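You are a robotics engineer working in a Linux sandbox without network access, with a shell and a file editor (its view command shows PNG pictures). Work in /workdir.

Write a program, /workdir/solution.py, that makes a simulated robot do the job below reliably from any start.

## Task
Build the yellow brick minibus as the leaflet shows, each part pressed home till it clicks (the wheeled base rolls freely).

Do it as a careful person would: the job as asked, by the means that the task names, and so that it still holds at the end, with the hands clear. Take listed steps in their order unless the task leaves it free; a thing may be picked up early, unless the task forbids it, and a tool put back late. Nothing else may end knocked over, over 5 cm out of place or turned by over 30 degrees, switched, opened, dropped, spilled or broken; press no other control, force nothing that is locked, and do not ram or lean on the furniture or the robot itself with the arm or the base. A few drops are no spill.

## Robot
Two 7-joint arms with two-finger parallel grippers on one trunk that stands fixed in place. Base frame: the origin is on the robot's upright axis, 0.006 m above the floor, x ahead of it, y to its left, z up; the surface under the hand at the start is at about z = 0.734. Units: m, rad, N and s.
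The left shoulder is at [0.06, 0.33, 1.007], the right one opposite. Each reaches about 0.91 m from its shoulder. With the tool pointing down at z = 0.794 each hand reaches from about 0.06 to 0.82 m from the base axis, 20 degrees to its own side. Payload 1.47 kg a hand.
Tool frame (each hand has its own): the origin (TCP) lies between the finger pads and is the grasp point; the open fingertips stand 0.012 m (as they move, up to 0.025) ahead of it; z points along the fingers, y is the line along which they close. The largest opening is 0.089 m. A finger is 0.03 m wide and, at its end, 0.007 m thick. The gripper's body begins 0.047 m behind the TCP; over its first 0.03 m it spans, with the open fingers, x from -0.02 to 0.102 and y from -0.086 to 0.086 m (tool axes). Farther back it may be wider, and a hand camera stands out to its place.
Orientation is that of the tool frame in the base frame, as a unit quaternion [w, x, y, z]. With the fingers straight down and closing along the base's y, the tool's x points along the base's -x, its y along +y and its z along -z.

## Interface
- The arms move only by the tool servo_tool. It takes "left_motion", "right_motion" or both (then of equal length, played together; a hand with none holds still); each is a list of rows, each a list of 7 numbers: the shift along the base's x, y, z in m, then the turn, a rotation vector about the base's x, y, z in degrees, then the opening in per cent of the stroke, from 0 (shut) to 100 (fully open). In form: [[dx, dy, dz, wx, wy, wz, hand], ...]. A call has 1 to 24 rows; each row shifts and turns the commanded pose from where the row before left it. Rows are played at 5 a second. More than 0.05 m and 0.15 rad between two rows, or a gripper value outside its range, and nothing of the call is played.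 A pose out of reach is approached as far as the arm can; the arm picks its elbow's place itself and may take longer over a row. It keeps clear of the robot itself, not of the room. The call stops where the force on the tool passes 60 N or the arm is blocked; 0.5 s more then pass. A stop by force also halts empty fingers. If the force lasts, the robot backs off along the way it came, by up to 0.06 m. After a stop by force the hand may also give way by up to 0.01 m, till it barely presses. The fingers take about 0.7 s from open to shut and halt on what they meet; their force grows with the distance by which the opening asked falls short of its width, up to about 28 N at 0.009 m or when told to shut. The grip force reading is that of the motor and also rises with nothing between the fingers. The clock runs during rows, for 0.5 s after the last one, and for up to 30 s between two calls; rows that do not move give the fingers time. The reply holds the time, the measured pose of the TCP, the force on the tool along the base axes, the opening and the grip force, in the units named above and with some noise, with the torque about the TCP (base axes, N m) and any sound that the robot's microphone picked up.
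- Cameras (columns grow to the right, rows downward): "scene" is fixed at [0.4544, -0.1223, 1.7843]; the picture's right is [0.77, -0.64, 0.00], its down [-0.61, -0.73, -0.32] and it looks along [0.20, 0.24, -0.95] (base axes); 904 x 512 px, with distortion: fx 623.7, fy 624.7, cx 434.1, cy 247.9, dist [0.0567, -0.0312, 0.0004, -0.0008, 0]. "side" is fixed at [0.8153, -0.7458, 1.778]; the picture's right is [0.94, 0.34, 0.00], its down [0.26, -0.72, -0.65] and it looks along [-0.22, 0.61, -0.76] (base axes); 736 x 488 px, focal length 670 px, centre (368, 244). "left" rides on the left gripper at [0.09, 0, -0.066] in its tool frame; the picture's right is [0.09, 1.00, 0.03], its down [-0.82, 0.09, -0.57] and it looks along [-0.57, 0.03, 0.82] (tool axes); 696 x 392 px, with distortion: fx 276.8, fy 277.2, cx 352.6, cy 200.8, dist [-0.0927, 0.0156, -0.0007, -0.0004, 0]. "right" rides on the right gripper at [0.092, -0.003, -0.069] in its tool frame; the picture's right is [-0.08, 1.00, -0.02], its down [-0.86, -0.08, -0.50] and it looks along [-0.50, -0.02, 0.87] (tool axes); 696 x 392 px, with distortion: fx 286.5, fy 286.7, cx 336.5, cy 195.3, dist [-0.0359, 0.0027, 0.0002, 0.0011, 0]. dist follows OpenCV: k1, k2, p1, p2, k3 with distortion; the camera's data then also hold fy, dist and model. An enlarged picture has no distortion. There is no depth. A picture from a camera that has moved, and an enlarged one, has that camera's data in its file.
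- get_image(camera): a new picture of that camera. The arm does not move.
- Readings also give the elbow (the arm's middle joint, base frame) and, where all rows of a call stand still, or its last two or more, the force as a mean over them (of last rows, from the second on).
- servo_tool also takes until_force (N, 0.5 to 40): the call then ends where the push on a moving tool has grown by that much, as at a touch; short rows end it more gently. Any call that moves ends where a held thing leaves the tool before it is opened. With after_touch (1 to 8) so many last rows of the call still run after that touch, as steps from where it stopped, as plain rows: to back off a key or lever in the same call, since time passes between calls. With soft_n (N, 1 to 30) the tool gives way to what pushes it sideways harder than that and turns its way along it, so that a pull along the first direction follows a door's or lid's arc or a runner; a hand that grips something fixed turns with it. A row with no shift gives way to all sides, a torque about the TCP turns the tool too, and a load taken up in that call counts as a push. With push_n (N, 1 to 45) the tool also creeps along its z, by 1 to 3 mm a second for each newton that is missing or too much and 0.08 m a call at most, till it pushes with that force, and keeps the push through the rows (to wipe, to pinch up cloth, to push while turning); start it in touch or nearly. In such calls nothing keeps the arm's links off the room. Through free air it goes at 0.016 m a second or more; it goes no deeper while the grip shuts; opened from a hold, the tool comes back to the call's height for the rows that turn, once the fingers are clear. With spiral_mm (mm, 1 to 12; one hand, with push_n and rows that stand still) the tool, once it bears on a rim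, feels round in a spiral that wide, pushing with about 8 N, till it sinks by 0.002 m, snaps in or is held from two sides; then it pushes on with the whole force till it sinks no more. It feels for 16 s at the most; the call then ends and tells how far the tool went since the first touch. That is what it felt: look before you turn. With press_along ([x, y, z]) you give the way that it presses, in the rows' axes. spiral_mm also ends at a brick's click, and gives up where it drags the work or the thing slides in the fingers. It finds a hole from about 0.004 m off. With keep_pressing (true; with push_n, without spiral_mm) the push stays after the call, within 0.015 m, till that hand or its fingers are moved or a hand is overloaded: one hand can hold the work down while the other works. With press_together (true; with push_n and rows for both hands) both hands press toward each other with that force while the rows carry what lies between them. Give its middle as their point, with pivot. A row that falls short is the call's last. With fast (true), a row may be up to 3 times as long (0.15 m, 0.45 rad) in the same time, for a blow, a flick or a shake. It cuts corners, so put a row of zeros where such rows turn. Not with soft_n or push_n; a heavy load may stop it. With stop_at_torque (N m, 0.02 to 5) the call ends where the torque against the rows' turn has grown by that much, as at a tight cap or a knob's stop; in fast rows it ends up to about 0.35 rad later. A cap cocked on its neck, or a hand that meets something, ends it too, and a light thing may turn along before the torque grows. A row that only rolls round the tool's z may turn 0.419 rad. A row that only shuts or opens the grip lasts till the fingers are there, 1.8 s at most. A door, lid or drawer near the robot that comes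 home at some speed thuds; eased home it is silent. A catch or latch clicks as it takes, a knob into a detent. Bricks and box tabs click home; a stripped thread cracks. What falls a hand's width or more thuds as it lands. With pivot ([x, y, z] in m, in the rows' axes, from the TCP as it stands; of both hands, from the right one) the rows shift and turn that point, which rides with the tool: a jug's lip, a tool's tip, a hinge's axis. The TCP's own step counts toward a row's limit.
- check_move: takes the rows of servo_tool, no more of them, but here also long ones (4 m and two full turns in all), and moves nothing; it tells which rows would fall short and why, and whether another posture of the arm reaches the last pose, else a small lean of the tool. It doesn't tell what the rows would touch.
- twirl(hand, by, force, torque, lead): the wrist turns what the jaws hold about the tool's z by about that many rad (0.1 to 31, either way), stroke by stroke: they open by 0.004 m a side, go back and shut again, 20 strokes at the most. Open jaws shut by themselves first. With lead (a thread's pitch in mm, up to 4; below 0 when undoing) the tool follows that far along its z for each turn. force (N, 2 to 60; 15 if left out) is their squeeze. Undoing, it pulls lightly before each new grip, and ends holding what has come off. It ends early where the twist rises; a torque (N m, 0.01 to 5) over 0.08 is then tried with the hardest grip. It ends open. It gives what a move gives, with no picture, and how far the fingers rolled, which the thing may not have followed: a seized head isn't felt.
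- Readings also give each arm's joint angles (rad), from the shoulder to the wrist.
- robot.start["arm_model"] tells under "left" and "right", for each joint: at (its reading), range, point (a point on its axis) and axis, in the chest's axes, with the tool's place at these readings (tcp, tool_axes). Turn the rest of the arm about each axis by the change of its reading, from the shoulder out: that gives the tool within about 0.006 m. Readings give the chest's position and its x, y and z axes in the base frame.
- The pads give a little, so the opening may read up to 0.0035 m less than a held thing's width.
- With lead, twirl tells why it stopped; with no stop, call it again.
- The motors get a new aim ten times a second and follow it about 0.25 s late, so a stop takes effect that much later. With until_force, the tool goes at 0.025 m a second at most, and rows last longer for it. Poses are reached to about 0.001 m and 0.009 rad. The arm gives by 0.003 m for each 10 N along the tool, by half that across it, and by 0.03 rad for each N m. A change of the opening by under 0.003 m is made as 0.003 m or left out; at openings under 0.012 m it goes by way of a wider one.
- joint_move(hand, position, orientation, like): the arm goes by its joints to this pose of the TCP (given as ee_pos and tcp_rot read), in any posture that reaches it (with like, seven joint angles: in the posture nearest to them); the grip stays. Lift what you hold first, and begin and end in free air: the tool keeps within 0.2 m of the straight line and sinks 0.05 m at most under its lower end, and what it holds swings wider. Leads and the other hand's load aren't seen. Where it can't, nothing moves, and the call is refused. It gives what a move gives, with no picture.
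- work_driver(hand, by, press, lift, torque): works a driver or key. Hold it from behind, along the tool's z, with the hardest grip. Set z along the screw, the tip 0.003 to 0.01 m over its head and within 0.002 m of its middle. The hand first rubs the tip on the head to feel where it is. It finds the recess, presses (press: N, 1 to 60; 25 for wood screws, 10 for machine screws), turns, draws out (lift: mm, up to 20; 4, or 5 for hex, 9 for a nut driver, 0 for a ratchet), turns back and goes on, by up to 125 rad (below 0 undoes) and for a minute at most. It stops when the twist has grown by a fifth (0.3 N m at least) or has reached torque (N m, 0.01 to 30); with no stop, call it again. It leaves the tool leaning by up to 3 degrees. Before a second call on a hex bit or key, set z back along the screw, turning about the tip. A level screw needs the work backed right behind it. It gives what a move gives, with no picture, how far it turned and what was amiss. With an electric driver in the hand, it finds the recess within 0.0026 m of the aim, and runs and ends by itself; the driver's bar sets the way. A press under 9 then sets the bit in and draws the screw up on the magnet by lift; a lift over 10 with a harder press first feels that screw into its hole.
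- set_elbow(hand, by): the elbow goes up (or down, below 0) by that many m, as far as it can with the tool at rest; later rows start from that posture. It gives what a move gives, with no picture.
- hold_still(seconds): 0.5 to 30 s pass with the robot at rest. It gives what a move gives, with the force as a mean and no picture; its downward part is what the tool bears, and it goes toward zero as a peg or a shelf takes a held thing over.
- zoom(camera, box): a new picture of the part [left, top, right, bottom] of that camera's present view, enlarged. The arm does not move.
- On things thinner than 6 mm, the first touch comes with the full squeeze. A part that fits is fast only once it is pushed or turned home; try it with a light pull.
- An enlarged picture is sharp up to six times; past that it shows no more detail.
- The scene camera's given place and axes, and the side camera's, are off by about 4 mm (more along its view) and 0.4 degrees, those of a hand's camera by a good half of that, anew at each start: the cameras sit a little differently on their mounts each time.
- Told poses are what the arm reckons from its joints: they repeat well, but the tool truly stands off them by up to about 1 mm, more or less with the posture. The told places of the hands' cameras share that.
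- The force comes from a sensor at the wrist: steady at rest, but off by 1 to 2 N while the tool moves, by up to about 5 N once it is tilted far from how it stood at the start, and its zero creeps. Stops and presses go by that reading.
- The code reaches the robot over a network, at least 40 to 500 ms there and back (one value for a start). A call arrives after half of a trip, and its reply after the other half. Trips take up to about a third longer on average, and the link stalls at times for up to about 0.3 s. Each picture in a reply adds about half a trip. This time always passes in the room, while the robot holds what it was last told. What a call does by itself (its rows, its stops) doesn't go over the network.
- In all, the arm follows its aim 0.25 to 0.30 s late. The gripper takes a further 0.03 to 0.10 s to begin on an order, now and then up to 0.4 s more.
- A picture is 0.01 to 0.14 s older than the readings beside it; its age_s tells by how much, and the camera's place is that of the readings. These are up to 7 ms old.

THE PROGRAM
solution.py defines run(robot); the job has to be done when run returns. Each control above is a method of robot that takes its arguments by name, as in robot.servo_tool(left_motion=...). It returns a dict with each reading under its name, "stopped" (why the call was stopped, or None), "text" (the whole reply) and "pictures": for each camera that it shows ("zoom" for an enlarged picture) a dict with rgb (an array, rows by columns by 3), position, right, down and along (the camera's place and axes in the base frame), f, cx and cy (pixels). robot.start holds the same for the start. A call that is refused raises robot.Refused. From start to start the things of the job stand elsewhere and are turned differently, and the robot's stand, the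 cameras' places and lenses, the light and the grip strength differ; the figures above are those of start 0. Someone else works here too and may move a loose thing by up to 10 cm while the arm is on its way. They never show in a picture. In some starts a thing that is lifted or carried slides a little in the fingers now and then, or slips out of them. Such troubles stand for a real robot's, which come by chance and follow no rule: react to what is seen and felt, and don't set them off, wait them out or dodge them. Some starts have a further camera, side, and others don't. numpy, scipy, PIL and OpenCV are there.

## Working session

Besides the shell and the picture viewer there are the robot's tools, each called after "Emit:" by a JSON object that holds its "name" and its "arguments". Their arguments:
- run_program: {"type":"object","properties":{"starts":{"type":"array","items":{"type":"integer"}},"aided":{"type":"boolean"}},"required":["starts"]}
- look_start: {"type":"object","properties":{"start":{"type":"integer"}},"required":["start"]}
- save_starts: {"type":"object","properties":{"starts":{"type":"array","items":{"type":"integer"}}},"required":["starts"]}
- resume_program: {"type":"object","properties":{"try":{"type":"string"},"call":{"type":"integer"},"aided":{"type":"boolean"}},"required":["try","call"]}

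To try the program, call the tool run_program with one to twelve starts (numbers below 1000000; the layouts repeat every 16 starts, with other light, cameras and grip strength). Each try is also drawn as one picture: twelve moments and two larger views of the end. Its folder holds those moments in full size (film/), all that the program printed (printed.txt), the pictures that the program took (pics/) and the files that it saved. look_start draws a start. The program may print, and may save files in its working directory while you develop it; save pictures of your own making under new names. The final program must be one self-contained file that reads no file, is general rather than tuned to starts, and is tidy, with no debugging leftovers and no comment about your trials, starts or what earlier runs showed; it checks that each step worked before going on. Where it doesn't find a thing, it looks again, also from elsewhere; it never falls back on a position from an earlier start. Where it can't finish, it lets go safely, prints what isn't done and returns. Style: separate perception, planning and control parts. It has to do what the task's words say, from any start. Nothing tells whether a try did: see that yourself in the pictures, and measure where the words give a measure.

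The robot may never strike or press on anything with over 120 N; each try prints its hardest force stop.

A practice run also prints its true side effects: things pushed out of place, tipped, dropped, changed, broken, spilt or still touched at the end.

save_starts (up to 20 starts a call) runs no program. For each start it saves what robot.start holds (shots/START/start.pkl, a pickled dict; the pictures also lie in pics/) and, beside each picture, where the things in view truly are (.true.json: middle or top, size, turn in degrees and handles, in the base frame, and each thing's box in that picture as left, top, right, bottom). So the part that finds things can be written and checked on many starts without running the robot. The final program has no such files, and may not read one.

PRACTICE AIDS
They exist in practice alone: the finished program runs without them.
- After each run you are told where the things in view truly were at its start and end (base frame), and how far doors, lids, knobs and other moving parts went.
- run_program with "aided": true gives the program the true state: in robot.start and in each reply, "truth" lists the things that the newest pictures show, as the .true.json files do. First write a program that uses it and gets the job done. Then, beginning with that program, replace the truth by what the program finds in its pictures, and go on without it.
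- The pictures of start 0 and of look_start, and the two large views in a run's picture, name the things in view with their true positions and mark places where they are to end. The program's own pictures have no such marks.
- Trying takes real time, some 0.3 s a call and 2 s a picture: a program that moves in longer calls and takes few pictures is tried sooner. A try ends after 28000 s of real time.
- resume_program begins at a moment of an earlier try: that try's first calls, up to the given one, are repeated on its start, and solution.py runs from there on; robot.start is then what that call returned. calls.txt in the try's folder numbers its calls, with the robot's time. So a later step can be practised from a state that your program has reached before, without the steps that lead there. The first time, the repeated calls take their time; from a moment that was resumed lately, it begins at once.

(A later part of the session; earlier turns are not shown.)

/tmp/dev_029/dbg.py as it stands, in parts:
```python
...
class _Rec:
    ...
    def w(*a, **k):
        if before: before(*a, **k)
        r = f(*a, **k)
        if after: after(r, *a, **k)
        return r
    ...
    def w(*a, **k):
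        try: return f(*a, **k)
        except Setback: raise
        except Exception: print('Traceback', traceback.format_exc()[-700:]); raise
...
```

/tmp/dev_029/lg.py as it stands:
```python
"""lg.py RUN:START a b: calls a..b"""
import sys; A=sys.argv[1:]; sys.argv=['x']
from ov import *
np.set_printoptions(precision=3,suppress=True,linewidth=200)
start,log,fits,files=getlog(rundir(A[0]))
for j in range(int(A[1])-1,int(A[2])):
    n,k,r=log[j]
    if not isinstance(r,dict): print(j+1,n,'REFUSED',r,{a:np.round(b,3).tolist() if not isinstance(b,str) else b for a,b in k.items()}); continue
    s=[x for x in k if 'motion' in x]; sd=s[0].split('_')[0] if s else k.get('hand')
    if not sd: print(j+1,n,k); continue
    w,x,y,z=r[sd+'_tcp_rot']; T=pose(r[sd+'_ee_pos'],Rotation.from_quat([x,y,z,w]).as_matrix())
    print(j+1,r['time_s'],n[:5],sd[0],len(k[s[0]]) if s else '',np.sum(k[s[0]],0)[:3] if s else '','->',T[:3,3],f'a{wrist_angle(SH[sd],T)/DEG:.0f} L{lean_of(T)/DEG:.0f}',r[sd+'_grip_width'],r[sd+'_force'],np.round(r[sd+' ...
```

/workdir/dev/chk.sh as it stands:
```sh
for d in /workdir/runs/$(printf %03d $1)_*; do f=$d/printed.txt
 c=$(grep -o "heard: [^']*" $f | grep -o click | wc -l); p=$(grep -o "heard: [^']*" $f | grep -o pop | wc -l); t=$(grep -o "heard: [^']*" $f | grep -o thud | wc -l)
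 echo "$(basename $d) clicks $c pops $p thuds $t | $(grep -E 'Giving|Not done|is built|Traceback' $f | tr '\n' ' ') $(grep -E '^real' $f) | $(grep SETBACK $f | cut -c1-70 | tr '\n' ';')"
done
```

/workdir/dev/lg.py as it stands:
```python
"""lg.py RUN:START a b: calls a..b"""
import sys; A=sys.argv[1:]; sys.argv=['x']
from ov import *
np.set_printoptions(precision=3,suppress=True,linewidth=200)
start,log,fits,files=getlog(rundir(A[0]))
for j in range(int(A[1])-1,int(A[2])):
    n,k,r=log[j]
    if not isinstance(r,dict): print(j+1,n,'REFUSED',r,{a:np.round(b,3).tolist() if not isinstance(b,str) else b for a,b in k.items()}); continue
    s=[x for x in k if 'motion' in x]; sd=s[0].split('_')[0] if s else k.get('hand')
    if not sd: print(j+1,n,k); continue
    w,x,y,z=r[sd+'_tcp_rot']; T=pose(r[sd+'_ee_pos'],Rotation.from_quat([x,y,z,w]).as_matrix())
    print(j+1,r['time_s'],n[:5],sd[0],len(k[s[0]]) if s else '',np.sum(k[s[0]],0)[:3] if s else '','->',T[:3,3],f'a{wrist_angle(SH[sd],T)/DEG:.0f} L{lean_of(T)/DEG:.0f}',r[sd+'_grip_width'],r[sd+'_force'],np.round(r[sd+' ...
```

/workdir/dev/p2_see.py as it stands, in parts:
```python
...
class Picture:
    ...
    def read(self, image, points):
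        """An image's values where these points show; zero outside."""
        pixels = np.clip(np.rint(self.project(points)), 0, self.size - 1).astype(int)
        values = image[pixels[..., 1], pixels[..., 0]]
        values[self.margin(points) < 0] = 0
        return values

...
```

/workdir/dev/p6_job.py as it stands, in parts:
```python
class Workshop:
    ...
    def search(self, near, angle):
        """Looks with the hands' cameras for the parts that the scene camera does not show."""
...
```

Emit:
{"name": "run_program", "arguments": {"starts": [89,90,91,92,93,94,95,96,97,98]}}

```text
start 89: the program ran to its end; ended at 851 s after 452 calls; force stops 0; side effects: none; picture: runs/036_start89/film.png
truly, at the start (base frame, m): dark grey wheeled base middle [0.606, 0.057, 0.753], turned -30.0 degrees; yellow two-by-four brick middle [0.787, -0.28, 0.751], turned -71.0 degrees; yellow two-by-four brick middle [0.693, 0.303, 0.751], turned -117.0 degrees; white two-by-four brick middle [0.595, -0.28, 0.751], turned 178.0 degrees; yellow two-by-four sloped brick middle [0.638, -0.201, 0.751], turned -148.0 degrees; blue one-by-four window frame middle [0.689, -0.182, 0.761], turned 123.0 degrees; blue one-by-two window frame middle [0.704, -0.323, 0.761], turned -65.0 degrees; blue one-by-two window frame middle [0.552, 0.195, 0.761], turned -71.0 degrees; blue one-by-four window frame middle [0.693, -0.266, 0.761], turned 178.0 degrees; yellow two-by-four brick middle [0.619, 0.425, 0.751], turned -70.0 degrees; white two-by-four brick middle [0.662, -0.413, 0.751], turned -158.0 degrees; yellow two-by-four brick middle [0.552, 0.4, 0.751], turned 27.0 degrees; orange round brick middle [0.552, 0.303, 0.751], turned -79.0 degrees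; toy wheel middle [0.584, 0.116, 0.749], turned to -0.0 degrees (shut 0.0, open 360.0); toy wheel middle [0.543, 0.047, 0.749], turned to -0.0 degrees (shut 0.0, open 360.0); toy wheel middle [0.668, 0.067, 0.749], turned to -0.0 degrees (shut 0.0, open 360.0)
truly, at the end (base frame, m): dark grey wheeled base middle [0.447, -0.006, 0.753], turned -90.0 degrees; yellow two-by-four brick middle [0.447, 0.009, 0.837], turned 0.0 degrees; yellow two-by-four brick middle [0.43, -0.038, 0.779], turned -90.0 degrees; white two-by-four brick middle [0.447, -0.022, 0.837], turned 0.0 degrees; yellow two-by-four sloped brick middle [0.447, 0.042, 0.779], turned 90.0 degrees; blue one-by-four window frame middle [0.447, 0.018, 0.808], turned 180.0 degrees; blue one-by-two window frame middle [0.47, -0.022, 0.808], turned -90.0 degrees; blue one-by-two window frame middle [0.423, -0.022, 0.808], turned -90.0 degrees; blue one-by-four window frame middle [0.446, -0.062, 0.808], turned 0.0 degrees; yellow two-by-four brick middle [0.446, -0.054, 0.837], turned 180.0 degrees; white two-by-four brick middle [0.447, 0.01, 0.779], turned 0.0 degrees; yellow two-by-four brick middle [0.462, -0.038, 0.779], turned -90.0 degrees; orange round brick middle [0.447, 0.009, 0.856], turned -90.0 degrees
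truly, parts that move: toy wheel turns from 0 (shut) to 360 (open) degrees: -0 at the start, -0 to -0 on the way, -0 at the end; toy wheel turns from 0 (shut) to 360 (open) degrees: -0 at the start, -0 to -0 on the way, -0 at the end; toy wheel turns from 0 (shut) to 360 (open) degrees: -0 at the start, -0 to -0 on the way, -0 at the end; toy wheel turns from 0 (shut) to 360 (open) degrees: -0 at the start, -0 to -0 on the way, -0 at the end; toy wheel turns from 0 (shut) to 360 (open) degrees: -1.2 at the start, -1.2 to -1.2 on the way, -1.2 at the end; toy wheel turns from 0 (shut) to 360 (open) degrees: 0.5 at the start, 0.5 to 0.5 on the way, 0.5 at the end; toy wheel turns from 0 (shut) to 360 (open) degrees: 0 at the start, 0 to 0 on the way, 0 at the end; toy wheel turns from 0 (shut) to 360 (open) degrees: -0.7 at the start, -0.7 to -0.7 on the way, -0.7 at the end

start 90: the program ran to its end; ended at 778 s after 491 calls; force stops 0; side effects: none; picture: runs/036_start90/film.png
truly, at the start (base frame, m): dark grey wheeled base middle [0.599, 0.054, 0.757], turned 103.0 degrees; yellow two-by-four brick middle [0.518, 0.433, 0.755], turned 11.0 degrees; yellow two-by-four brick middle [0.737, -0.351, 0.755], turned 12.0 degrees; white two-by-four brick middle [0.549, -0.288, 0.755], turned 114.0 degrees; yellow two-by-four sloped brick middle [0.581, 0.448, 0.755], turned 9.0 degrees; blue one-by-four window frame middle [0.637, 0.402, 0.765], turned 92.0 degrees; blue one-by-two window frame middle [0.545, 0.371, 0.765], turned -174.0 degrees; blue one-by-two window frame middle [0.603, -0.399, 0.765], turned 59.0 degrees; blue one-by-four window frame middle [0.648, 0.249, 0.765], turned -163.0 degrees; yellow two-by-four brick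 middle [0.529, 0.255, 0.755], turned -122.0 degrees; white two-by-four brick middle [0.654, 0.332, 0.755], turned 178.0 degrees; yellow two-by-four brick middle [0.638, -0.261, 0.755], turned -114.0 degrees; orange round brick middle [0.586, -0.339, 0.755], turned -38.0 degrees; toy wheel middle [0.548, 0.093, 0.753], turned to -0.0 degrees (shut 0.0, open 360.0); toy wheel middle [0.571, -0.003, 0.753], turned to -0.0 degrees (shut 0.0, open 360.0); toy wheel middle [0.626, 0.111, 0.753], turned to -0.0 degrees (shut 0.0, open 360.0)
truly, at the end (base frame, m): dark grey wheeled base middle [0.456, -0.016, 0.757], turned 90.0 degrees; yellow two-by-four brick middle [0.456, -0.031, 0.841], turned 180.0 degrees; yellow two-by-four brick middle [0.472, 0.016, 0.783], turned 90.0 degrees; white two-by-four brick middle [0.456, 0.0, 0.841], turned 180.0 degrees; yellow two-by-four sloped brick middle [0.456, -0.064, 0.783], turned -90.0 degrees; blue one-by-four window frame middle [0.457, 0.04, 0.812], turned 180.0 degrees; blue one-by-two window frame middle [0.432, 0.0, 0.812], turned -90.0 degrees; blue one-by-two window frame middle [0.48, 0.0, 0.812], turned 90.0 degrees; blue one-by-four window frame middle [0.456, -0.04, 0.812], turned 180.0 degrees; yellow two-by-four brick middle [0.457, 0.032, 0.841], turned 0.0 degrees; white two-by-four brick middle [0.456, -0.032, 0.783], turned 0.0 degrees; yellow two-by-four brick middle [0.44, 0.016, 0.783], turned -90.0 degrees; orange round brick middle [0.456, -0.031, 0.86], turned 0.0 degrees; left brick tray middle [0.624, 0.338, 0.747], turned -89.0 degrees
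truly, parts that move: toy wheel turns from 0 (shut) to 360 (open) degrees: -0 at the start, -0 to -0 on the way, -0 at the end; toy wheel turns from 0 (shut) to 360 (open) degrees: -0 at the start, -0 to -0 on the way, -0 at the end; toy wheel turns from 0 (shut) to 360 (open) degrees: -0 at the start, -0 to -0 on the way, -0 at the end; toy wheel turns from 0 (shut) to 360 (open) degrees: -0 at the start, -0.1 to -0 on the way, -0.1 at the end; toy wheel turns from 0 (shut) to 360 (open) degrees: 0.3 at the start, 0.3 to 0.3 on the way, 0.3 at the end; toy wheel turns from 0 (shut) to 360 (open) degrees: -0.3 at the start, -0.3 to -0.3 on the way, -0.3 at the end; toy wheel turns from 0 (shut) to 360 (open) degrees: 0.2 at the start, 0.2 to 0.2 on the way, 0.2 at the end; toy wheel turns from 0 (shut) to 360 (open) degrees: -0.3 at the start, -0.3 to -0.3 on the way, -0.3 at the end

start 91: the program ran to its end; ended at 853 s after 427 calls; force stops 1, the hardest at 60 N; side effects: none; picture: runs/036_start91/film.png
truly, at the start (base frame, m): dark grey wheeled base middle [0.671, 0.045, 0.75], turned 69.0 degrees; yellow two-by-four brick middle [0.709, 0.319, 0.748], turned -49.0 degrees; yellow two-by-four brick middle [0.605, 0.422, 0.748], turned -138.0 degrees; white two-by-four brick middle [0.525, -0.106, 0.748], turned -101.0 degrees; yellow two-by-four sloped brick middle [0.699, -0.155, 0.748], turned -35.0 degrees; blue one-by-four window frame middle [0.693, 0.506, 0.753], turned -11.0 degrees; blue one-by-two window frame middle [0.59, -0.314, 0.757], turned 0.0 degrees; blue one-by-two window frame middle [0.579, 0.253, 0.757], turned 78.0 degrees; blue one-by-four window frame middle [0.555, -0.255, 0.757], turned 19.0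 degrees; yellow two-by-four brick middle [0.607, -0.109, 0.748], turned 74.0 degrees; white two-by-four brick middle [0.682, 0.455, 0.748], turned 78.0 degrees; yellow two-by-four brick middle [0.657, -0.237, 0.748], turned 4.0 degrees; orange round brick middle [0.618, 0.358, 0.748], turned -153.0 degrees; toy wheel middle [0.651, 0.105, 0.746], turned to -0.0 degrees (shut 0.0, open 360.0); toy wheel middle [0.616, 0.014, 0.746], turned to -0.0 degrees (shut 0.0, open 360.0); left brick tray middle [0.628, -0.225, 0.74], turned -98.0 degrees
truly, at the end (base frame, m): dark grey wheeled base middle [0.438, 0.064, 0.75], turned 91.0 degrees; yellow two-by-four brick middle [0.455, 0.033, 0.776], turned -89.0 degrees; yellow two-by-four brick middle [0.438, 0.08, 0.833], turned 1.0 degrees; white two-by-four brick middle [0.438, 0.048, 0.833], turned 1.0 degrees; yellow two-by-four sloped brick middle [0.437, 0.112, 0.776], turned 91.0 degrees; blue one-by-four window frame middle [0.438, 0.088, 0.804], turned 1.0 degrees; blue one-by-two window frame middle [0.415, 0.048, 0.804], turned -89.0 degrees; blue one-by-two window frame middle [0.462, 0.049, 0.804], turned 91.0 degrees; blue one-by-four window frame middle [0.439, 0.008, 0.804], turned 1.0 degrees; yellow two-by-four brick middle [0.439, 0.016, 0.833], turned 1.0 degrees; white two-by-four brick middle [0.438, 0.08, 0.776], turned -179.0 degrees; yellow two-by-four brick middle [0.423, 0.032, 0.776], turned -89.0 degrees; orange round brick middle [0.438, 0.08, 0.852], turned -179.0 degrees; crayons middle [0.361, -0.74, 0.741], turned -11.0 degrees; toy wheel middle [0.397, 0.112, 0.746], turned to 18.0 degrees (shut 0.0, open 360.0); clay middle [0.468, -0.773, 0.742], turned -92.0 degrees
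truly, parts that move: toy wheel turns from 0 (shut) to 360 (open) degrees: -0 at the start, -0 to -0 on the way, -0 at the end; toy wheel turns from 0 (shut) to 360 (open) degrees: -0 at the start, -0 to -0 on the way, -0 at the end; toy wheel turns from 0 (shut) to 360 (open) degrees: -0 at the start, -4.3 to 23.6 on the way, 18 at the end; toy wheel turns from 0 (shut) to 360 (open) degrees: -0 at the start, -0 to -0 on the way, -0 at the end; toy wheel turns from 0 (shut) to 360 (open) degrees: -0 at the start, -0 to -0 on the way, -0 at the end; toy wheel turns from 0 (shut) to 360 (open) degrees: 0.4 at the start, 0.4 to 0.4 on the way, 0.4 at the end; toy wheel turns from 0 (shut) to 360 (open) degrees: -0.1 at the start, -0.1 to -0.1 on the way, -0.1 at the end; toy wheel turns from 0 (shut) to 360 (open) degrees: 0.1 at the start, 0.1 to 0.1 on the way, 0.1 at the end

start 92: the program ran to its end; ended at 721 s after 402 calls; force stops 0; side effects: none; picture: runs/036_start92/film.png
truly, at the start (base frame, m): dark grey wheeled base middle [0.725, 0.038, 0.75], turned -152.0 degrees; yellow two-by-four brick middle [0.825, -0.185, 0.747], turned 151.0 degrees; yellow two-by-four brick middle [0.554, 0.309, 0.747], turned -34.0 degrees; white two-by-four brick middle [0.668, 0.154, 0.747], turned 3.0 degrees; yellow two-by-four sloped brick middle [0.73, -0.304, 0.747], turned -117.0 degrees; blue one-by-four window frame middle [0.742, -0.149, 0.757], turned -87.0 degrees; blue one-by-two window frame middle [0.744, -0.234, 0.757], turned 175.0 degrees; blue one-by-two window frame middle [0.596, 0.151, 0.757], turned 102.0 degrees; blue one-by-four window frame middle [0.773, -0.36, 0.757], turned -1.0 degrees; yellow two-by-four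 brick middle [0.653, -0.246, 0.747], turned 12.0 degrees; white two-by-four brick middle [0.685, -0.158, 0.747], turned -111.0 degrees; yellow two-by-four brick middle [0.718, 0.34, 0.747], turned -12.0 degrees; orange round brick middle [0.579, 0.228, 0.747], turned 159.0 degrees; right brick tray middle [0.682, 0.277, 0.74], turned -68.0 degrees; toy wheel middle [0.662, 0.051, 0.746], turned to -0.0 degrees (shut 0.0, open 360.0); crayons middle [0.572, -0.825, 0.741], turned 0.0 degrees
truly, at the end (base frame, m): dark grey wheeled base middle [0.475, 0.008, 0.75], turned -91.0 degrees; yellow two-by-four brick middle [0.475, 0.024, 0.833], turned -1.0 degrees; yellow two-by-four brick middle [0.458, -0.023, 0.775], turned 89.0 degrees; white two-by-four brick middle [0.475, 0.024, 0.775], turned -1.0 degrees; yellow two-by-four sloped brick middle [0.476, 0.056, 0.775], turned 89.0 degrees; blue one-by-four window frame middle [0.475, 0.032, 0.804], turned -1.0 degrees; blue one-by-two window frame middle [0.45, -0.007, 0.804], turned 89.0 degrees; blue one-by-two window frame middle [0.499, -0.008, 0.804], turned 89.0 degrees; blue one-by-four window frame middle [0.474, -0.048, 0.804], turned -1.0 degrees; yellow two-by-four brick middle [0.474, -0.04, 0.833], turned -1.0 degrees; white two-by-four brick middle [0.474, -0.007, 0.833], turned -1.0 degrees; yellow two-by-four brick middle [0.49, -0.024, 0.775], turned -91.0 degrees; orange round brick middle [0.475, 0.024, 0.852], turned 89.0 degrees
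truly, parts that move: toy wheel turns from 0 (shut) to 360 (open) degrees: -0 at the start, -21.4 to -0 on the way, -21.4 at the end; toy wheel turns from 0 (shut) to 360 (open) degrees: -0 at the start, -0 to -0 on the way, -0 at the end; toy wheel turns from 0 (shut) to 360 (open) degrees: -0 at the start, -0 to -0 on the way, -0 at the end; toy wheel turns from 0 (shut) to 360 (open) degrees: -0 at the start, -0 to -0 on the way, -0 at the end; toy wheel turns from 0 (shut) to 360 (open) degrees: -3.2 at the start, -3.2 to -3.2 on the way, -3.2 at the end; toy wheel turns from 0 (shut) to 360 (open) degrees: -2.3 at the start, -2.3 to -2.3 on the way, -2.3 at the end; toy wheel turns from 0 (shut) to 360 (open) degrees: -1.7 at the start, -1.7 to -1.7 on the way, -1.7 at the end; toy wheel turns from 0 (shut) to 360 (open) degrees: -2.5 at the start, -2.5 to -2.5 on the way, -2.5 at the end

start 93: the program ran to its end; ended at 714 s after 412 calls; force stops 0; side effects: none; picture: runs/036_start93/film.png
truly, at the start (base frame, m): dark grey wheeled base middle [0.632, -0.01, 0.768], turned 129.0 degrees; yellow two-by-four brick middle [0.538, -0.176, 0.765], turned 132.0 degrees; yellow two-by-four brick middle [0.662, 0.407, 0.765], turned -69.0 degrees; white two-by-four brick middle [0.649, -0.176, 0.765], turned -90.0 degrees; yellow two-by-four sloped brick middle [0.785, 0.323, 0.765], turned 141.0 degrees; blue one-by-four window frame middle [0.717, 0.427, 0.775], turned 136.0 degrees; blue one-by-two window frame middle [0.624, 0.239, 0.775], turned -164.0 degrees; blue one-by-two window frame middle [0.465, -0.308, 0.775], turned 80.0 degrees; blue one-by-four window frame middle [0.71, 0.199, 0.775], turned 151.0 degrees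; yellow two-by-four brick middle [0.588, -0.308, 0.765], turned -157.0 degrees; white two-by-four brick middle [0.595, 0.286, 0.765], turned 165.0 degrees; yellow two-by-four brick middle [0.712, 0.282, 0.765], turned -71.0 degrees; orange round brick middle [0.499, -0.204, 0.765], turned -43.0 degrees; toy wheel middle [0.57, 0.003, 0.764], turned to 0.0 degrees (shut 0.0, open 360.0); right brick tray middle [0.605, -0.26, 0.758], turned -104.0 degrees; toy wheel middle [0.633, 0.053, 0.764], turned to 0.0 degrees (shut 0.0, open 360.0)
truly, at the end (base frame, m): dark grey wheeled base middle [0.448, 0.05, 0.768], turned 90.0 degrees; yellow two-by-four brick middle [0.463, 0.082, 0.793], turned 90.0 degrees; yellow two-by-four brick middle [0.447, 0.098, 0.851], turned 1.0 degrees; white two-by-four brick middle [0.448, 0.034, 0.793], turned 0.0 degrees; yellow two-by-four sloped brick middle [0.448, 0.002, 0.793], turned -90.0 degrees; blue one-by-four window frame middle [0.447, 0.106, 0.822], turned -180.0 degrees; blue one-by-two window frame middle [0.423, 0.066, 0.822], turned -89.0 degrees; blue one-by-two window frame middle [0.471, 0.066, 0.822], turned 90.0 degrees; blue one-by-four window frame middle [0.448, 0.026, 0.822], turned 0.0 degrees; yellow two-by-four brick middle [0.431, 0.082, 0.793], turned -90.0 degrees; white two-by-four brick middle [0.447, 0.066, 0.851], turned 0.0 degrees; yellow two-by-four brick middle [0.448, 0.034, 0.851], turned -180.0 degrees; orange round brick middle [0.448, 0.034, 0.87], turned 0.0 degrees; crayons middle [0.359, -0.776, 0.759], turned -11.0 degrees; right brick tray middle [0.605, -0.26, 0.758], turned -104.0 degrees; toy wheel middle [0.407, 0.099, 0.764], turned to -32.7 degrees (shut 0.0, open 360.0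)
truly, parts that move: toy wheel turns from 0 (shut) to 360 (open) degrees: 0 at the start, 0 to 0 on the way, 0 at the end; toy wheel turns from 0 (shut) to 360 (open) degrees: 0 at the start, 0 to 0 on the way, 0 at the end; toy wheel turns from 0 (shut) to 360 (open) degrees: 0 at the start, 0 to 0 on the way, 0 at the end; toy wheel turns from 0 (shut) to 360 (open) degrees: 0 at the start, 0 to 0 on the way, 0 at the end; toy wheel turns from 0 (shut) to 360 (open) degrees: 2.8 at the start, 2.8 to 2.8 on the way, 2.8 at the end; toy wheel turns from 0 (shut) to 360 (open) degrees: -1.4 at the start, -1.4 to -1.4 on the way, -1.4 at the end; toy wheel turns from 0 (shut) to 360 (open) degrees: -1.8 at the start, -1.8 to -1.8 on the way, -1.8 at the end; toy wheel turns from 0 (shut) to 360 (open) degrees: 2.8 at the start, 2.8 to 2.8 on the way, 2.8 at the end

start 94: the program ran to its end; ended at 556 s after 379 calls; force stops 0; side effects: none; picture: runs/036_start94/film.png
truly, at the start (base frame, m): dark grey wheeled base middle [0.677, 0.122, 0.757], turned -125.0 degrees; yellow two-by-four brick middle [0.705, 0.448, 0.754], turned 108.0 degrees; yellow two-by-four brick middle [0.614, 0.29, 0.754], turned 130.0 degrees; white two-by-four brick middle [0.778, -0.12, 0.754], turned -53.0 degrees; yellow two-by-four sloped brick middle [0.721, -0.212, 0.754], turned -179.0 degrees; blue one-by-four window frame middle [0.682, -0.108, 0.764], turned 169.0 degrees; blue one-by-two window frame middle [0.697, -0.306, 0.764], turned 17.0 degrees; blue one-by-two window frame middle [0.592, 0.388, 0.764], turned -140.0 degrees; blue one-by-four window frame middle [0.766, -0.281, 0.764], turned -71.0 degrees; yellow two-by-four brick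 middle [0.608, -0.239, 0.754], turned 102.0 degrees; white two-by-four brick middle [0.716, 0.306, 0.754], turned -148.0 degrees; yellow two-by-four brick middle [0.608, -0.141, 0.754], turned -178.0 degrees; orange round brick middle [0.748, 0.486, 0.754], turned -69.0 degrees; left brick tray middle [0.707, -0.21, 0.747], turned -74.0 degrees; toy wheel middle [0.616, 0.104, 0.753], turned to -0.0 degrees (shut 0.0, open 360.0)
truly, at the end (base frame, m): 
truly, parts that move: toy wheel turns from 0 (shut) to 360 (open) degrees: -0 at the start, -0 to 8.8 on the way, 8.8 at the end; toy wheel turns from 0 (shut) to 360 (open) degrees: -0 at the start, -0 to -0 on the way, -0 at the end; toy wheel turns from 0 (shut) to 360 (open) degrees: -0 at the start, -0 to -0 on the way, -0 at the end; toy wheel turns from 0 (shut) to 360 (open) degrees: -0 at the start, -0 to -0 on the way, -0 at the end; toy wheel turns from 0 (shut) to 360 (open) degrees: -0 at the start, -0 to -0 on the way, -0 at the end; toy wheel turns from 0 (shut) to 360 (open) degrees: 0.3 at the start, 0.3 to 0.3 on the way, 0.3 at the end; toy wheel turns from 0 (shut) to 360 (open) degrees: -0.4 at the start, -0.4 to -0.4 on the way, -0.4 at the end; toy wheel turns from 0 (shut) to 360 (open) degrees: 0.5 at the start, 0.5 to 0.5 on the way, 0.5 at the end

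start 95: the program ran to its end; ended at 649 s after 416 calls; force stops 0; side effects: none; picture: runs/036_start95/film.png
truly, at the start (base frame, m): dark grey wheeled base middle [0.735, 0.144, 0.767], turned 123.0 degrees; yellow two-by-four brick middle [0.772, 0.008, 0.764], turned -22.0 degrees; yellow two-by-four brick middle [0.666, 0.525, 0.764], turned 156.0 degrees; white two-by-four brick middle [0.749, 0.432, 0.764], turned -78.0 degrees; yellow two-by-four sloped brick middle [0.728, -0.094, 0.764], turned -22.0 degrees; blue one-by-four window frame middle [0.638, 0.332, 0.774], turned 62.0 degrees; blue one-by-two window frame middle [0.72, 0.369, 0.774], turned 111.0 degrees; blue one-by-two window frame middle [0.645, -0.183, 0.774], turned 138.0 degrees; blue one-by-four window frame middle [0.665, 0.438, 0.774], turned -152.0 degrees; yellow two-by-four brick middle [0.803, 0.432, 0.764], turned 101.0 degrees; white two-by-four brick middle [0.652, -0.044, 0.764], turned -116.0 degrees; yellow two-by-four brick middle [0.612, 0.48, 0.764], turned -171.0 degrees; orange round brick middle [0.651, -0.13, 0.764], turned 24.0 degrees; crayons middle [0.585, -0.671, 0.758], turned 0.0 degrees; toy wheel middle [0.675, 0.163, 0.763], turned to -0.0 degrees (shut 0.0, open 360.0); left brick tray middle [0.709, 0.44, 0.757], turned -83.0 degrees
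truly, at the end (base frame, m): dark grey wheeled base middle [0.482, -0.002, 0.767], turned 89.0 degrees; yellow two-by-four brick middle [0.482, -0.018, 0.85], turned -1.0 degrees; yellow two-by-four brick middle [0.499, 0.029, 0.793], turned 89.0 degrees; white two-by-four brick middle [0.483, 0.014, 0.85], turned 179.0 degrees; yellow two-by-four sloped brick middle [0.482, -0.05, 0.793], turned -91.0 degrees; blue one-by-four window frame middle [0.482, -0.026, 0.821], turned -1.0 degrees; blue one-by-two window frame middle [0.507, 0.013, 0.821], turned 89.0 degrees; blue one-by-two window frame middle [0.459, 0.014, 0.821], turned 89.0 degrees; blue one-by-four window frame middle [0.483, 0.054, 0.821], turned -1.0 degrees; yellow two-by-four brick middle [0.483, 0.046, 0.85], turned 179.0 degrees; white two-by-four brick middle [0.482, -0.018, 0.793], turned -1.0 degrees; yellow two-by-four brick middle [0.467, 0.03, 0.793], turned 89.0 degrees; orange round brick middle [0.482, -0.018, 0.869], turned -1.0 degrees; crayons middle [0.585, -0.671, 0.758], turned 0.0 degrees
truly, parts that move: toy wheel turns from 0 (shut) to 360 (open) degrees: -0 at the start, -3.2 to 6.1 on the way, 6.1 at the end; toy wheel turns from 0 (shut) to 360 (open) degrees: -0 at the start, -0 to -0 on the way, -0 at the end; toy wheel turns from 0 (shut) to 360 (open) degrees: -0 at the start, -0 to -0 on the way, -0 at the end; toy wheel turns from 0 (shut) to 360 (open) degrees: -0 at the start, -0 to -0 on the way, -0 at the end; toy wheel turns from 0 (shut) to 360 (open) degrees: 0 at the start, 0 to 0 on the way, 0 at the end; toy wheel turns from 0 (shut) to 360 (open) degrees: -0.9 at the start, -0.9 to -0.9 on the way, -0.9 at the end; toy wheel turns from 0 (shut) to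 360 (open) degrees: 0.5 at the start, 0.5 to 0.5 on the way, 0.5 at the end; toy wheel turns from 0 (shut) to 360 (open) degrees: 0.2 at the start, 0.2 to 0.2 on the way, 0.2 at the end

start 96: the program ran to its end; ended at 948 s after 486 calls; force stops 0; side effects: none; picture: runs/036_start96/film.png
truly, at the start (base frame, m): dark grey wheeled base middle [0.63, 0.183, 0.752], turned -72.0 degrees; yellow two-by-four brick middle [0.804, -0.136, 0.75], turned -51.0 degrees; yellow two-by-four brick middle [0.557, 0.521, 0.75], turned -7.0 degrees; white two-by-four brick middle [0.665, 0.002, 0.75], turned 59.0 degrees; yellow two-by-four sloped brick middle [0.703, 0.508, 0.75], turned 50.0 degrees; blue one-by-four window frame middle [0.719, -0.115, 0.759], turned -135.0 degrees; blue one-by-two window frame middle [0.599, 0.005, 0.759], turned -158.0 degrees; blue one-by-two window frame middle [0.532, 0.389, 0.759], turned 0.0 degrees; blue one-by-four window frame middle [0.667, -0.113, 0.759], turned 86.0 degrees; yellow two-by-four brick middle [0.582, -0.094, 0.75], turned 96.0 degrees; white two-by-four brick middle [0.738, -0.209, 0.75], turned 171.0 degrees; yellow two-by-four brick middle [0.608, 0.367, 0.75], turned 176.0 degrees; orange round brick middle [0.542, 0.454, 0.75], turned 59.0 degrees; left brick tray middle [0.701, -0.107, 0.742], turned -86.0 degrees; toy wheel middle [0.577, 0.218, 0.748], turned to 0.0 degrees (shut 0.0, open 360.0); toy wheel middle [0.607, 0.124, 0.748], turned to 0.0 degrees (shut 0.0, open 360.0)
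truly, at the end (base frame, m): dark grey wheeled base middle [0.415, -0.013, 0.752], turned -91.0 degrees; yellow two-by-four brick middle [0.415, 0.003, 0.835], turned 179.0 degrees; yellow two-by-four brick middle [0.414, -0.061, 0.835], turned 179.0 degrees; white two-by-four brick middle [0.414, -0.029, 0.835], turned -1.0 degrees; yellow two-by-four sloped brick middle [0.415, 0.035, 0.778], turned 89.0 degrees; blue one-by-four window frame middle [0.415, 0.011, 0.806], turned -1.0 degrees; blue one-by-two window frame middle [0.438, -0.029, 0.807], turned -91.0 degrees; blue one-by-two window frame middle [0.39, -0.028, 0.807], turned -90.0 degrees; blue one-by-four window frame middle [0.414, -0.069, 0.807], turned -1.0 degrees; yellow two-by-four brick middle [0.398, -0.044, 0.778], turned 89.0 degrees; white two-by-four brick middle [0.415, 0.003, 0.778], turned 179.0 degrees; yellow two-by-four brick middle [0.43, -0.045, 0.778], turned 89.0 degrees; orange round brick middle [0.415, 0.003, 0.854], turned -1.0 degrees; crayons middle [0.552, -0.644, 0.743], turned 2.0 degrees; right brick tray middle [0.65, 0.46, 0.742], turned -95.0 degrees
truly, parts that move: toy wheel turns from 0 (shut) to 360 (open) degrees: 0 at the start, 0 to 0 on the way, 0 at the end; toy wheel turns from 0 (shut) to 360 (open) degrees: 0 at the start, 0 to 0 on the way, 0 at the end; toy wheel turns from 0 (shut) to 360 (open) degrees: 0 at the start, -9.3 to 16.7 on the way, 2.3 at the end; toy wheel turns from 0 (shut) to 360 (open) degrees: 0 at the start, 0 to 0 on the way, 0 at the end; toy wheel turns from 0 (shut) to 360 (open) degrees: 0 at the start, 0 to 0 on the way, 0 at the end; toy wheel turns from 0 (shut) to 360 (open) degrees: -0.4 at the start, -0.4 to -0.4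 on the way, -0.4 at the end; toy wheel turns from 0 (shut) to 360 (open) degrees: 0.4 at the start, 0.4 to 0.4 on the way, 0.4 at the end; toy wheel turns from 0 (shut) to 360 (open) degrees: -0.5 at the start, -0.5 to -0.5 on the way, -0.5 at the end

start 97: the program ran to its end; ended at 630 s after 446 calls; force stops 0; side effects: none; picture: runs/036_start97/film.png
truly, at the start (base frame, m): dark grey wheeled base middle [0.72, 0.135, 0.758], turned 110.0 degrees; yellow two-by-four brick middle [0.63, -0.265, 0.755], turned -64.0 degrees; yellow two-by-four brick middle [0.695, -0.17, 0.755], turned 105.0 degrees; white two-by-four brick middle [0.579, 0.521, 0.755], turned 116.0 degrees; yellow two-by-four sloped brick middle [0.621, -0.055, 0.755], turned 177.0 degrees; blue one-by-four window frame middle [0.678, 0.514, 0.765], turned -78.0 degrees; blue one-by-two window frame middle [0.601, 0.304, 0.765], turned 42.0 degrees; blue one-by-two window frame middle [0.592, -0.219, 0.765], turned 14.0 degrees; blue one-by-four window frame middle [0.638, 0.414, 0.765], turned 75.0 degrees; yellow two-by-four brick middle [0.563, 0.39, 0.755], turned 100.0 degrees; white two-by-four brick middle [0.623, 0.536, 0.755], turned 117.0 degrees; yellow two-by-four brick middle [0.712, 0.307, 0.755], turned 14.0 degrees; orange round brick middle [0.605, -0.166, 0.755], turned -96.0 degrees; left brick tray middle [0.668, 0.43, 0.747], turned -90.0 degrees; toy wheel middle [0.698, 0.075, 0.754], turned to 0.0 degrees (shut 0.0, open 360.0); toy wheel middle [0.665, 0.167, 0.754], turned to 0.0 degrees (shut 0.0, open 360.0)
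truly, at the end (base frame, m): dark grey wheeled base middle [0.444, 0.003, 0.758], turned 90.0 degrees; yellow two-by-four brick middle [0.428, 0.035, 0.783], turned 90.0 degrees; yellow two-by-four brick middle [0.46, 0.035, 0.783], turned 90.0 degrees; white two-by-four brick middle [0.444, -0.013, 0.783], turned 0.0 degrees; yellow two-by-four sloped brick middle [0.445, -0.045, 0.783], turned -90.0 degrees; blue one-by-four window frame middle [0.444, -0.021, 0.812], turned -180.0 degrees; blue one-by-two window frame middle [0.42, 0.019, 0.812], turned 90.0 degrees; blue one-by-two window frame middle [0.468, 0.019, 0.812], turned 90.0 degrees; blue one-by-four window frame middle [0.444, 0.059, 0.812], turned -180.0 degrees; yellow two-by-four brick middle [0.444, 0.051, 0.841], turned -180.0 degrees; white two-by-four brick middle [0.444, 0.019, 0.841], turned 0.0 degrees; yellow two-by-four brick middle [0.444, -0.013, 0.841], turned -180.0 degrees; orange round brick middle [0.444, -0.013, 0.86], turned -90.0 degrees; left brick tray middle [0.668, 0.43, 0.747], turned -90.0 degrees
truly, parts that move: toy wheel turns from 0 (shut) to 360 (open) degrees: 0 at the start, 0 to 0 on the way, 0 at the end; toy wheel turns from 0 (shut) to 360 (open) degrees: 0 at the start, 0 to 0 on the way, 0 at the end; toy wheel turns from 0 (shut) to 360 (open) degrees: 0 at the start, 0 to 0 on the way, 0 at the end; toy wheel turns from 0 (shut) to 360 (open) degrees: 0 at the start, 0 to 0 on the way, 0 at the end; toy wheel turns from 0 (shut) to 360 (open) degrees: 0.2 at the start, 0.2 to 0.2 on the way, 0.2 at the end; toy wheel turns from 0 (shut) to 360 (open) degrees: -4.9 at the start, -4.9 to -4.9 on the way, -4.9 at the end; toy wheel turns from 0 (shut) to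 360 (open) degrees: 0.6 at the start, 0.6 to 0.6 on the way, 0.6 at the end; toy wheel turns from 0 (shut) to 360 (open) degrees: 0.3 at the start, 0.3 to 0.3 on the way, 0.3 at the end

start 98: the program ran to its end; ended at 851 s after 520 calls; force stops 0; side effects: none; picture: runs/036_start98/film.png
truly, at the start (base frame, m): dark grey wheeled base middle [0.69, 0.114, 0.764], turned 74.0 degrees; yellow two-by-four brick middle [0.525, 0.446, 0.762], turned 143.0 degrees; yellow two-by-four brick middle [0.646, 0.258, 0.762], turned -173.0 degrees; white two-by-four brick middle [0.696, -0.218, 0.762], turned -59.0 degrees; yellow two-by-four sloped brick middle [0.783, -0.143, 0.762], turned -12.0 degrees; blue one-by-four window frame middle [0.647, 0.378, 0.771], turned 125.0 degrees; blue one-by-two window frame middle [0.687, 0.313, 0.771], turned -155.0 degrees; blue one-by-two window frame middle [0.635, -0.286, 0.771], turned 36.0 degrees; blue one-by-four window frame middle [0.592, 0.483, 0.771], turned 91.0 degrees; yellow two-by-four brick middle [0.524, 0.36, 0.762], turned 64.0 degrees; white two-by-four brick middle [0.611, 0.553, 0.758], turned 6.0 degrees; yellow two-by-four brick middle [0.688, -0.311, 0.762], turned 18.0 degrees; orange round brick middle [0.609, -0.217, 0.762], turned -90.0 degrees; crayons middle [0.563, -0.743, 0.755], turned 3.0 degrees; toy wheel middle [0.665, 0.172, 0.76], turned to 0.0 degrees (shut 0.0, open 360.0); left brick tray middle [0.628, 0.386, 0.754], turned -81.0 degrees
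truly, at the end (base frame, m): dark grey wheeled base middle [0.468, -0.098, 0.764], turned 30.0 degrees; yellow two-by-four brick middle [0.504, -0.096, 0.79], turned 30.0 degrees; yellow two-by-four brick middle [0.51, -0.074, 0.847], turned 120.0 degrees; white two-by-four brick middle [0.455, -0.106, 0.79], turned -60.0 degrees; yellow two-by-four sloped brick middle [0.427, -0.122, 0.79], turned -150.0 degrees; blue one-by-four window frame middle [0.517, -0.07, 0.819], turned 120.0 degrees; blue one-by-two window frame middle [0.471, -0.069, 0.818], turned -150.0 degrees; blue one-by-two window frame middle [0.494, -0.111, 0.819], turned 30.0 degrees; blue one-by-four window frame middle [0.448, -0.11, 0.819], turned -60.0 degrees; yellow two-by-four brick middle [0.455, -0.106, 0.847], turned -60.0 degrees; white two-by-four brick middle [0.482, -0.09, 0.847], turned 120.0 degrees; yellow two-by-four brick middle [0.488, -0.068, 0.79], turned 30.0 degrees; orange round brick middle [0.455, -0.106, 0.866], turned -60.0 degrees; toy wheel middle [0.446, -0.157, 0.76], turned to -16.4 degrees (shut 0.0, open 360.0); left brick tray middle [0.628, 0.386, 0.754], turned -81.0 degrees
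truly, parts that move: toy wheel turns from 0 (shut) to 360 (open) degrees: 0 at the start, -21.1 to 29.3 on the way, -16.4 at the end; toy wheel turns from 0 (shut) to 360 (open) degrees: 0 at the start, 0 to 0 on the way, 0 at the end; toy wheel turns from 0 (shut) to 360 (open) degrees: 0 at the start, 0 to 0 on the way, 0 at the end; toy wheel turns from 0 (shut) to 360 (open) degrees: 0 at the start, 0 to 0 on the way, 0 at the end; toy wheel turns from 0 (shut) to 360 (open) degrees: -4.6 at the start, -4.6 to -4.6 on the way, -4.6 at the end; toy wheel turns from 0 (shut) to 360 (open) degrees: 1.9 at the start, 1.9 to 1.9 on the way, 1.9 at the end; toy wheel turns from 0 (shut) to 360 (open) degrees: -7.8 at the start, -7.8 to -7.8 on the way, -7.8 at the end; toy wheel turns from 0 (shut) to 360 (open) degrees: -4.6 at the start, -4.6 to -4.6 on the way, -4.6 at the end
```

```bash
cd /workdir && bash dev/chk.sh 36 | cut -c1-600; python3 dev/sm.py 36 98 | cut -c1-2200
```

```text
036_start89 clicks 12 pops 0 thuds 0 | The minibus is built.  real 1238 cpu 123 | 108   210 SETBACK the fingers did not get hold of the yellow brick;
036_start90 clicks 12 pops 0 thuds 0 | The minibus is built.  real 1205 cpu 189 | 378   574 SETBACK the white brick does not show in the hand;380   582 SETBACK the white brick slipped out of the fingers;
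036_start91 clicks 12 pops 0 thuds 0 | The minibus is built.  real 1179 cpu 91 | 
036_start92 clicks 13 pops 1 thuds 0 | The minibus is built.  real 1011 cpu 85 | 
036_start93 clicks 12 pops 0 thuds 0 | The minibus is built.  real 1034 cpu 78 | 
036_start94 clicks 12 pops 0 thuds 0 | The minibus is built.  real 802 cpu 64 | 
036_start95 clicks 12 pops 0 thuds 0 | The minibus is built.  real 1005 cpu 88 | 
036_start96 clicks 12 pops 0 thuds 0 | The minibus is built.  real 1413 cpu 115 | 
036_start97 clicks 12 pops 0 thuds 0 | The minibus is built.  real 929 cpu 69 | 
036_start98 clicks 12 pops 0 thuds 0 | The minibus is built.  real 1215 cpu 132 | 343   554 SETBACK the bus is not where it was;
036_start98: l9.2*/w64 |S0@59 r1.6/w64... P30. g2.8 P54 C=37 g0.4 |S1@99 l4.5/w64... P30. g3.0 P54 C=36 g0.1 |S2@138 r1.0/w64... P30. g0.8 P54 C=22 g0.4 |S3@176 r6.9/w64... P30. g2.5 P54 C=30 g0.1 |S4@216 l2.1/w64... P28 C=14 g-0.3 |S5@249 l1.2/w32... P14 C=10 g-0.3 |S6@272 r1.9/w32... P14 C=10 g-0.2 |S7@295 l1.5/w64... P28. g-0.4 r0.8/w64 {343 554 SETBACK the bus is not where it was} g-0.4(q0.34) g-0.6(q0.35) g-0.3 g-0.5 g0.1 g-0.2 g0.6(q0.25) g-0.5(q0.27) g-0.4 g-0.8 g-0.2 g-0.2 {362 608 CHECKED 7 clicks 7 missing ['orange round brick']} |S7@390 g-0.5 P34 C=13 g-0.4 |S8@401 l1.8/w64..... P28 C=12 g0.1 |S9@439 l4.3/w64... P28 C=15 g0.2 |S10@463 l2.9/w64... P28 C=22 g0.0 |S11@487 r2.5/w32... P28 C=17 g-0.1 g0.0 g0.6 g0.4 g0.0 g-0.0 g0.5 g0.4 g-0.1 {516 848 CHECKED 12 clicks 12 missing []} {The minibus is built.} {real 1215 cpu 132}
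```

```bash
cd /workdir && awk '/STEP 7/{f=1} /STEP 8/{f=0} f' runs/036_start98/printed.txt | cut -c1-210 | head -34; echo; grep -B5 -A2 "passed its limit" runs/036_start91/printed.txt | cut -c1-170; echo; grep -B5 -A1 "SETBACK" runs/036_start89/printed.txt | cut -c1-170; python3 dev/lg.py 36:89 103 108
```

```text
295   462 STEP 7 windscreen
295   462   pick left cost 1.4 direct True w 64 open 82 at [592.4 482.3 769.6] h90.9 t0.0 grasp [ 0.   0.  22.8] h-90.0 t0.0
299   470   detect ['white bri 0.65']
299   470   close 0.72 [-0.48  0.54 -0.51][ 0.  -0.  -0.1] up [ 0. -0.  1.]
299   470   pick left cost 1.5 direct True w 64 open 82 at [591.9 482.8 769.1] h90.8 t0.0 grasp [ 0.   0.  22.8] h-90.0 t0.0
303   480   took w 63.6 err [0.7  0.55 0.3 ][-0.11 -0.34 -0.3 ] F [-0.2  0.  -0.1]
306   486   sight q 0.64 0.70 off [ 0.39 -0.32 57.32][ 0.4 -0.5  0.5] dheld [-0.76  0.5  -0.2 ][ 0.2  0.5 -0.1] bus [444.8  51.7 773.4] h-88.3 t0.1 F [ 0.1  0.  -0.2]
309   490   sight q 0.61 0.64 off [ 0.21 -0.18  7.48][ 0.1  0.4 -0.1] dheld [ 0.43  0.18 -0.09][-0.1 -0.3 -0.2] bus [444.4  51.6 773.3] h-88.1 t0.0 F [ 0.  -0.2 -0.2]
311   492   sight q 0.58 0.62 off [ 0.5  -0.19  3.85][-0.1 -0.   0. ] dheld [-0.19 -0.24  0.24][-0.   0.2 -0. ] bus [444.7  51.5 773. ] h-88.1 t0.1 F [-1.2 -0.1  5.3]
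311   492   PRESS 28.0
312   493      press [-1.8  1.  -4.   0.2  0.1  0. ] [-0.1  1.1 -0.1 -0.2 -0.2 -0. ] [-0.7   0.4   9.9   0.01 -0.21  0.01]
313   494      press [-1.5  0.4 -4.   0.2  0.2  0. ] [-0.1 -0.1  0.  -0.2 -0.1  0. ] [-0.6   0.4  15.9   0.05 -0.07 -0.07]
314   495      press [-1.5  1.3 -4.   0.3  0.2 -0. ] [-0.2 -0.3 -0.2  0.1 -0.2 -0. ] [ 1.    0.3  21.8   0.07  0.26 -0.02]
315   496      press [-0.7  1.3 -3.7  0.1  0.5 -0. ] [ 0.   0.2 -0.7 -0.1 -0.1 -0. ] [ 0.4   0.1  26.5   0.14 -0.06  0.01]
316   497      press [-0.3  0.3 -1.5  0.2  0.1  0. ] [-1.   2.5 -7.5  0.4  0.4  0. ] [ 0.8   0.3  20.4  -0.11  0.03 -0.18]
317   498      press [ 5.3 -3.2 12.2 -0.5 -0.7 -0. ] [-0.7  2.  -7.3  0.2  0.7  0. ] [ 0.7   0.2   1.   -0.12 -0.19  0.02]
318   498   sight q 0.60 0.67 off [-0.75 -0.04  0.25][ 0.   4.6 -0. ] dheld [-2.85  0.8   3.43][-0.2 -4.6 -0. ] bus [443.4  54.6 773.3] h-88.1 t0.3 F [0.7 0.2 1. ]
322   502   SEATED q 0.55 0.70 [ 2.67  0.79 -0.4 ][ 1.3 -0.3 -1.4] bus [443.3  54.9 773. ] h-88.0 t0.1 windscreen
322   502   pick right cost 0.9 direct True w 64 open 82 at [444.5  28.4 816.3] h-179.4 t1.4 grasp [ 0.   0.  13.8] h-90.0 t0.0
327   512   detect []
328   512   detect []
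328   512   detect []
328   512   close 0.53 [ 0.33 -0.39  0.64][0.3 1.4 2.5] up [-0. -0.  1.]
328   512   pick left cost 0.8 direct True w 64 open 82 at [444.9  28.  816.9] h-176.9 t0.0 grasp [ 0.   0.  13.8] h90.0 t0.0
332   532   detect []
332   532   close 0.61 [-0.67  1.07 -0.77][ 0.   0.  -1.6] up [-0. -0.  1.]
332   532   pick right cost 0.8 direct True w 64 open 82 at [444.2  29.1 816.1] h-178.5 t0.0 grasp [ 0.   0.  13.8] h-90.0 t0.0
336   543   detect []
336   543   close 0.61 [-0.09  0.39  0.85][0.  0.  0.6] up [ 0. -0.  1.]
336   543   pick right cost 0.8 direct True w 64 open 82 at [444.1  29.5 817. ] h-177.9 t0.0 grasp [ 0.   0.  13.8] h-90.0 t0.0
340   552   took w 63.6 err [ 0.03 -0.69 -0.5 ][-0.08  0.08  0.3 ] F [-0.4  0.1  0.2]
343   554 SETBACK the bus is not where it was
Setback: the bus is not where it was.
344   554   staging [ 448.  -112.   765.3] h119.1 t0.4 up [0.   0.01 1.  ]

129   266      press [-1.3 -1.1 -4.  -0.2  0.1 -0. ] [ 0.  -0.4  0.   0.1  0.   0. ] [0.8  0.1  5.3  0.   0.01 0.  ]
130   268      press [-0.9 -0.9 -4.  -0.3  0.2 -0. ] [ 0.   0.5 -0.1  0.2  0.   0. ] [-0.6  -0.1  11.8   0.01  0.03 -0.02]
131   269      press [-1.4 -1.6 -4.  -0.3  0.2 -0. ] [ 0.  -0.2 -0.1  0.2  0.   0. ] [-0.2   0.   17.2   0.    0.   -0.02]
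132   270      press [-1.3 -1.  -4.  -0.3  0.2 -0. ] [ 0.   0.3 -0.1 -0.1 -0.1 -0. ] [-0.2   0.   23.2   0.01  0.06 -0.01]
133   272      press [-1.3 -1.4 -4.  -0.1  0.3 -0. ] [-0.1  0.2 -0.1  0.1 -0.2  0. ] [ 0.3   0.2  28.3  -0.02  0.04 -0.01]
134   273    ! ['heard: click'] stopped in row 1 (right hand): the force on the tool passed its limit at 60 N (the readings are from after the stop); the commanded pose i
134   273      press [-1.  -1.2 -4.  -0.3  0.4 -0. ] [ 0.  -0.3 -2.7  0.  -0.1  0. ] [ 0.2   0.5   0.9  -0.06  0.04 -0.01]
135   275      press [0. 0. 0. 0. 0. 0.] [ 0.1 -0.4 -2.7  0.  -0.1  0. ] [-0.3   0.2   0.6  -0.03  0.03 -0.01]

100   192 STEP 1 left floor brick
100   192   pick left cost 1.8 direct True w 64 open 82 at [691.2 304.3 748.5] h63.4 t0.0 grasp [ 0.   2.5 16.9] h-90.0 t0.0
102   197   detect ['yellow br 0.73']
102   197   close 0.73 [ 1.72 -2.06  0.34][0.  0.  0.1] up [ 0. -0.  1.]
102   197   pick left cost 1.8 direct True w 64 open 82 at [692.9 302.3 748.9] h63.5 t0.0 grasp [ 0.   2.5 16.9] h-90.0 t0.0
108   210 SETBACK the fingers did not get hold of the yellow brick
Setback: the fingers did not get hold of the yellow brick.
103 200.2 servo l 4 [ 0.002 -0.002 -0.019] -> [0.691 0.303 0.816] a-24 L-0 0.0821 [-0.7, 0.3, -0.3]   
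104 203.3 servo l 11 [-0.001  0.    -0.046] -> [0.69  0.303 0.77 ] a-24 L0 0.0821 [-0.2, 0.2, -0.3]   
105 204.6 servo l 2 [ 0.001  0.    -0.005] -> [0.69  0.303 0.765] a-24 L0 0.0821 [-0.3, 0.2, -0.5]   
106 206.8 servo l 1 [0. 0. 0.] -> [0.69  0.303 0.766] a-25 L0 0.0 [-0.7, 0.2, -0.2]   
107 208.5 servo l 1 [0. 0. 0.] -> [0.69  0.303 0.766] a-25 L0 0.0815 [-0.8, 0.5, -0.1]   
108 210.5 servo l 5 [0.   0.   0.06] -> [0.69  0.304 0.826] a-25 L0 0.0815 [-0.8, 0.4, -0.7]   
```

```bash
cd /workdir && cat > dev/s6.py <<'EOF'
import re,glob,sys,numpy as np
rows=[]
for f in sorted(sum([glob.glob(f'/workdir/runs/{int(r):03d}_*/printed.txt') for r in sys.argv[1].split(',')],[])):
    L=open(f).read().split('\n'); step=None
    for i,l in enumerate(L):
        m=re.search(r'STEP (\d+)',l)
        if m: step=int(m[1])
        if 'PRESS' in l and 'sight q' in L[i-1]:
            v=[float(x) for x in re.search(r'off \[([^\]]*)\]',L[i-1])[1].split()]
            j=i+1; txt=''
            while 'press ' in L[j] or '   !' in L[j]: txt+=L[j]; j+=1
            out='C' if 'click' in txt else '?'
            if out=='?' and 'sight q' in L[j]:
                m=re.search(r'off \[([^\]]*)\]\[([^\]]*)\]',L[j]); w=[float(x) for x in (m[1]+' '+m[2]).split()]
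                out='T' if max(abs(w[3]),abs(w[4]))>2.5 else 'd' if w[2]<3.55 else 'F'
            if 'pop' in txt: out='P'
            rows.append((np.hypot(v[0],v[1]),v[2],out,step,f[14:25]))
A=[0,.2,.3,.4,.5,.6,.8,9]; H=[-9,3.3,3.5,3.7,3.85,4,9]
print('aside\\h',*[f'{h:>16}' for h in H[1:]])
for a,b in zip(A,A[1:]):
    cells=[]
    for c,d in zip(H,H[1:]):
        o=[r[2] for r in rows if a<=r[0]<b and c<=r[1]<d]
        cells.append(' '.join(f'{k}{o.count(k)}' for k in 'CdFTP?' if k in o))
    print(f'{b:7}',*[f'{c:>16}' for c in cells])
for r in rows:
    if r[2] in 'TP': print(f'{r[0]:.2f}',*r[1:])
EOF
python3 dev/s6.py 27,28,29,30,31,32,36
```

```text
aside\h              3.3              3.5              3.7             3.85                4                9
    0.2       C108 d7 P3 C76 d10 T1 P1 ?3       C31 d11 ?2                                d1               C1
    0.3        C64 d1 P2        C10 d5 ?1         C9 d1 ?1         C1 d2 P1                                  
    0.4           C33 d1            C5 d1           C17 d2            C4 d3         C1 d1 F3                 
    0.5              C46         C4 T1 ?1           C13 d1         C4 d2 F1            d1 P1               P1
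    0.6           C18 P2         C1 d1 P1            C1 d2         C1 d1 F1            C2 T1               C2
    0.8           C18 ?1               d1               F1                                F4            C1 F2
      9               C6               d2         C1 F1 P1            C1 F3               F7         C3 d1 F5
0.25 3.75 P 0 027_start53
0.16 2.92 P 4 027_start57
1.07 3.69 P 9 027_start57
0.26 2.92 P 5 028_start63
0.50 3.46 P 9 028_start65
0.14 2.74 P 6 029_start67
0.40 3.95 P 9 029_start69
0.45 4.07 P 9 029_start72
0.56 2.42 P 5 030_start74
0.09 2.54 P 6 031_start83
0.42 3.39 T 9 031_start85
0.58 2.59 P 5 031_start87
0.16 3.4 P 10 031_start87
0.29 2.69 P 4 036_start92
0.20 3.31 T 2 036_start98
0.53 3.85 T 7 036_start98
```

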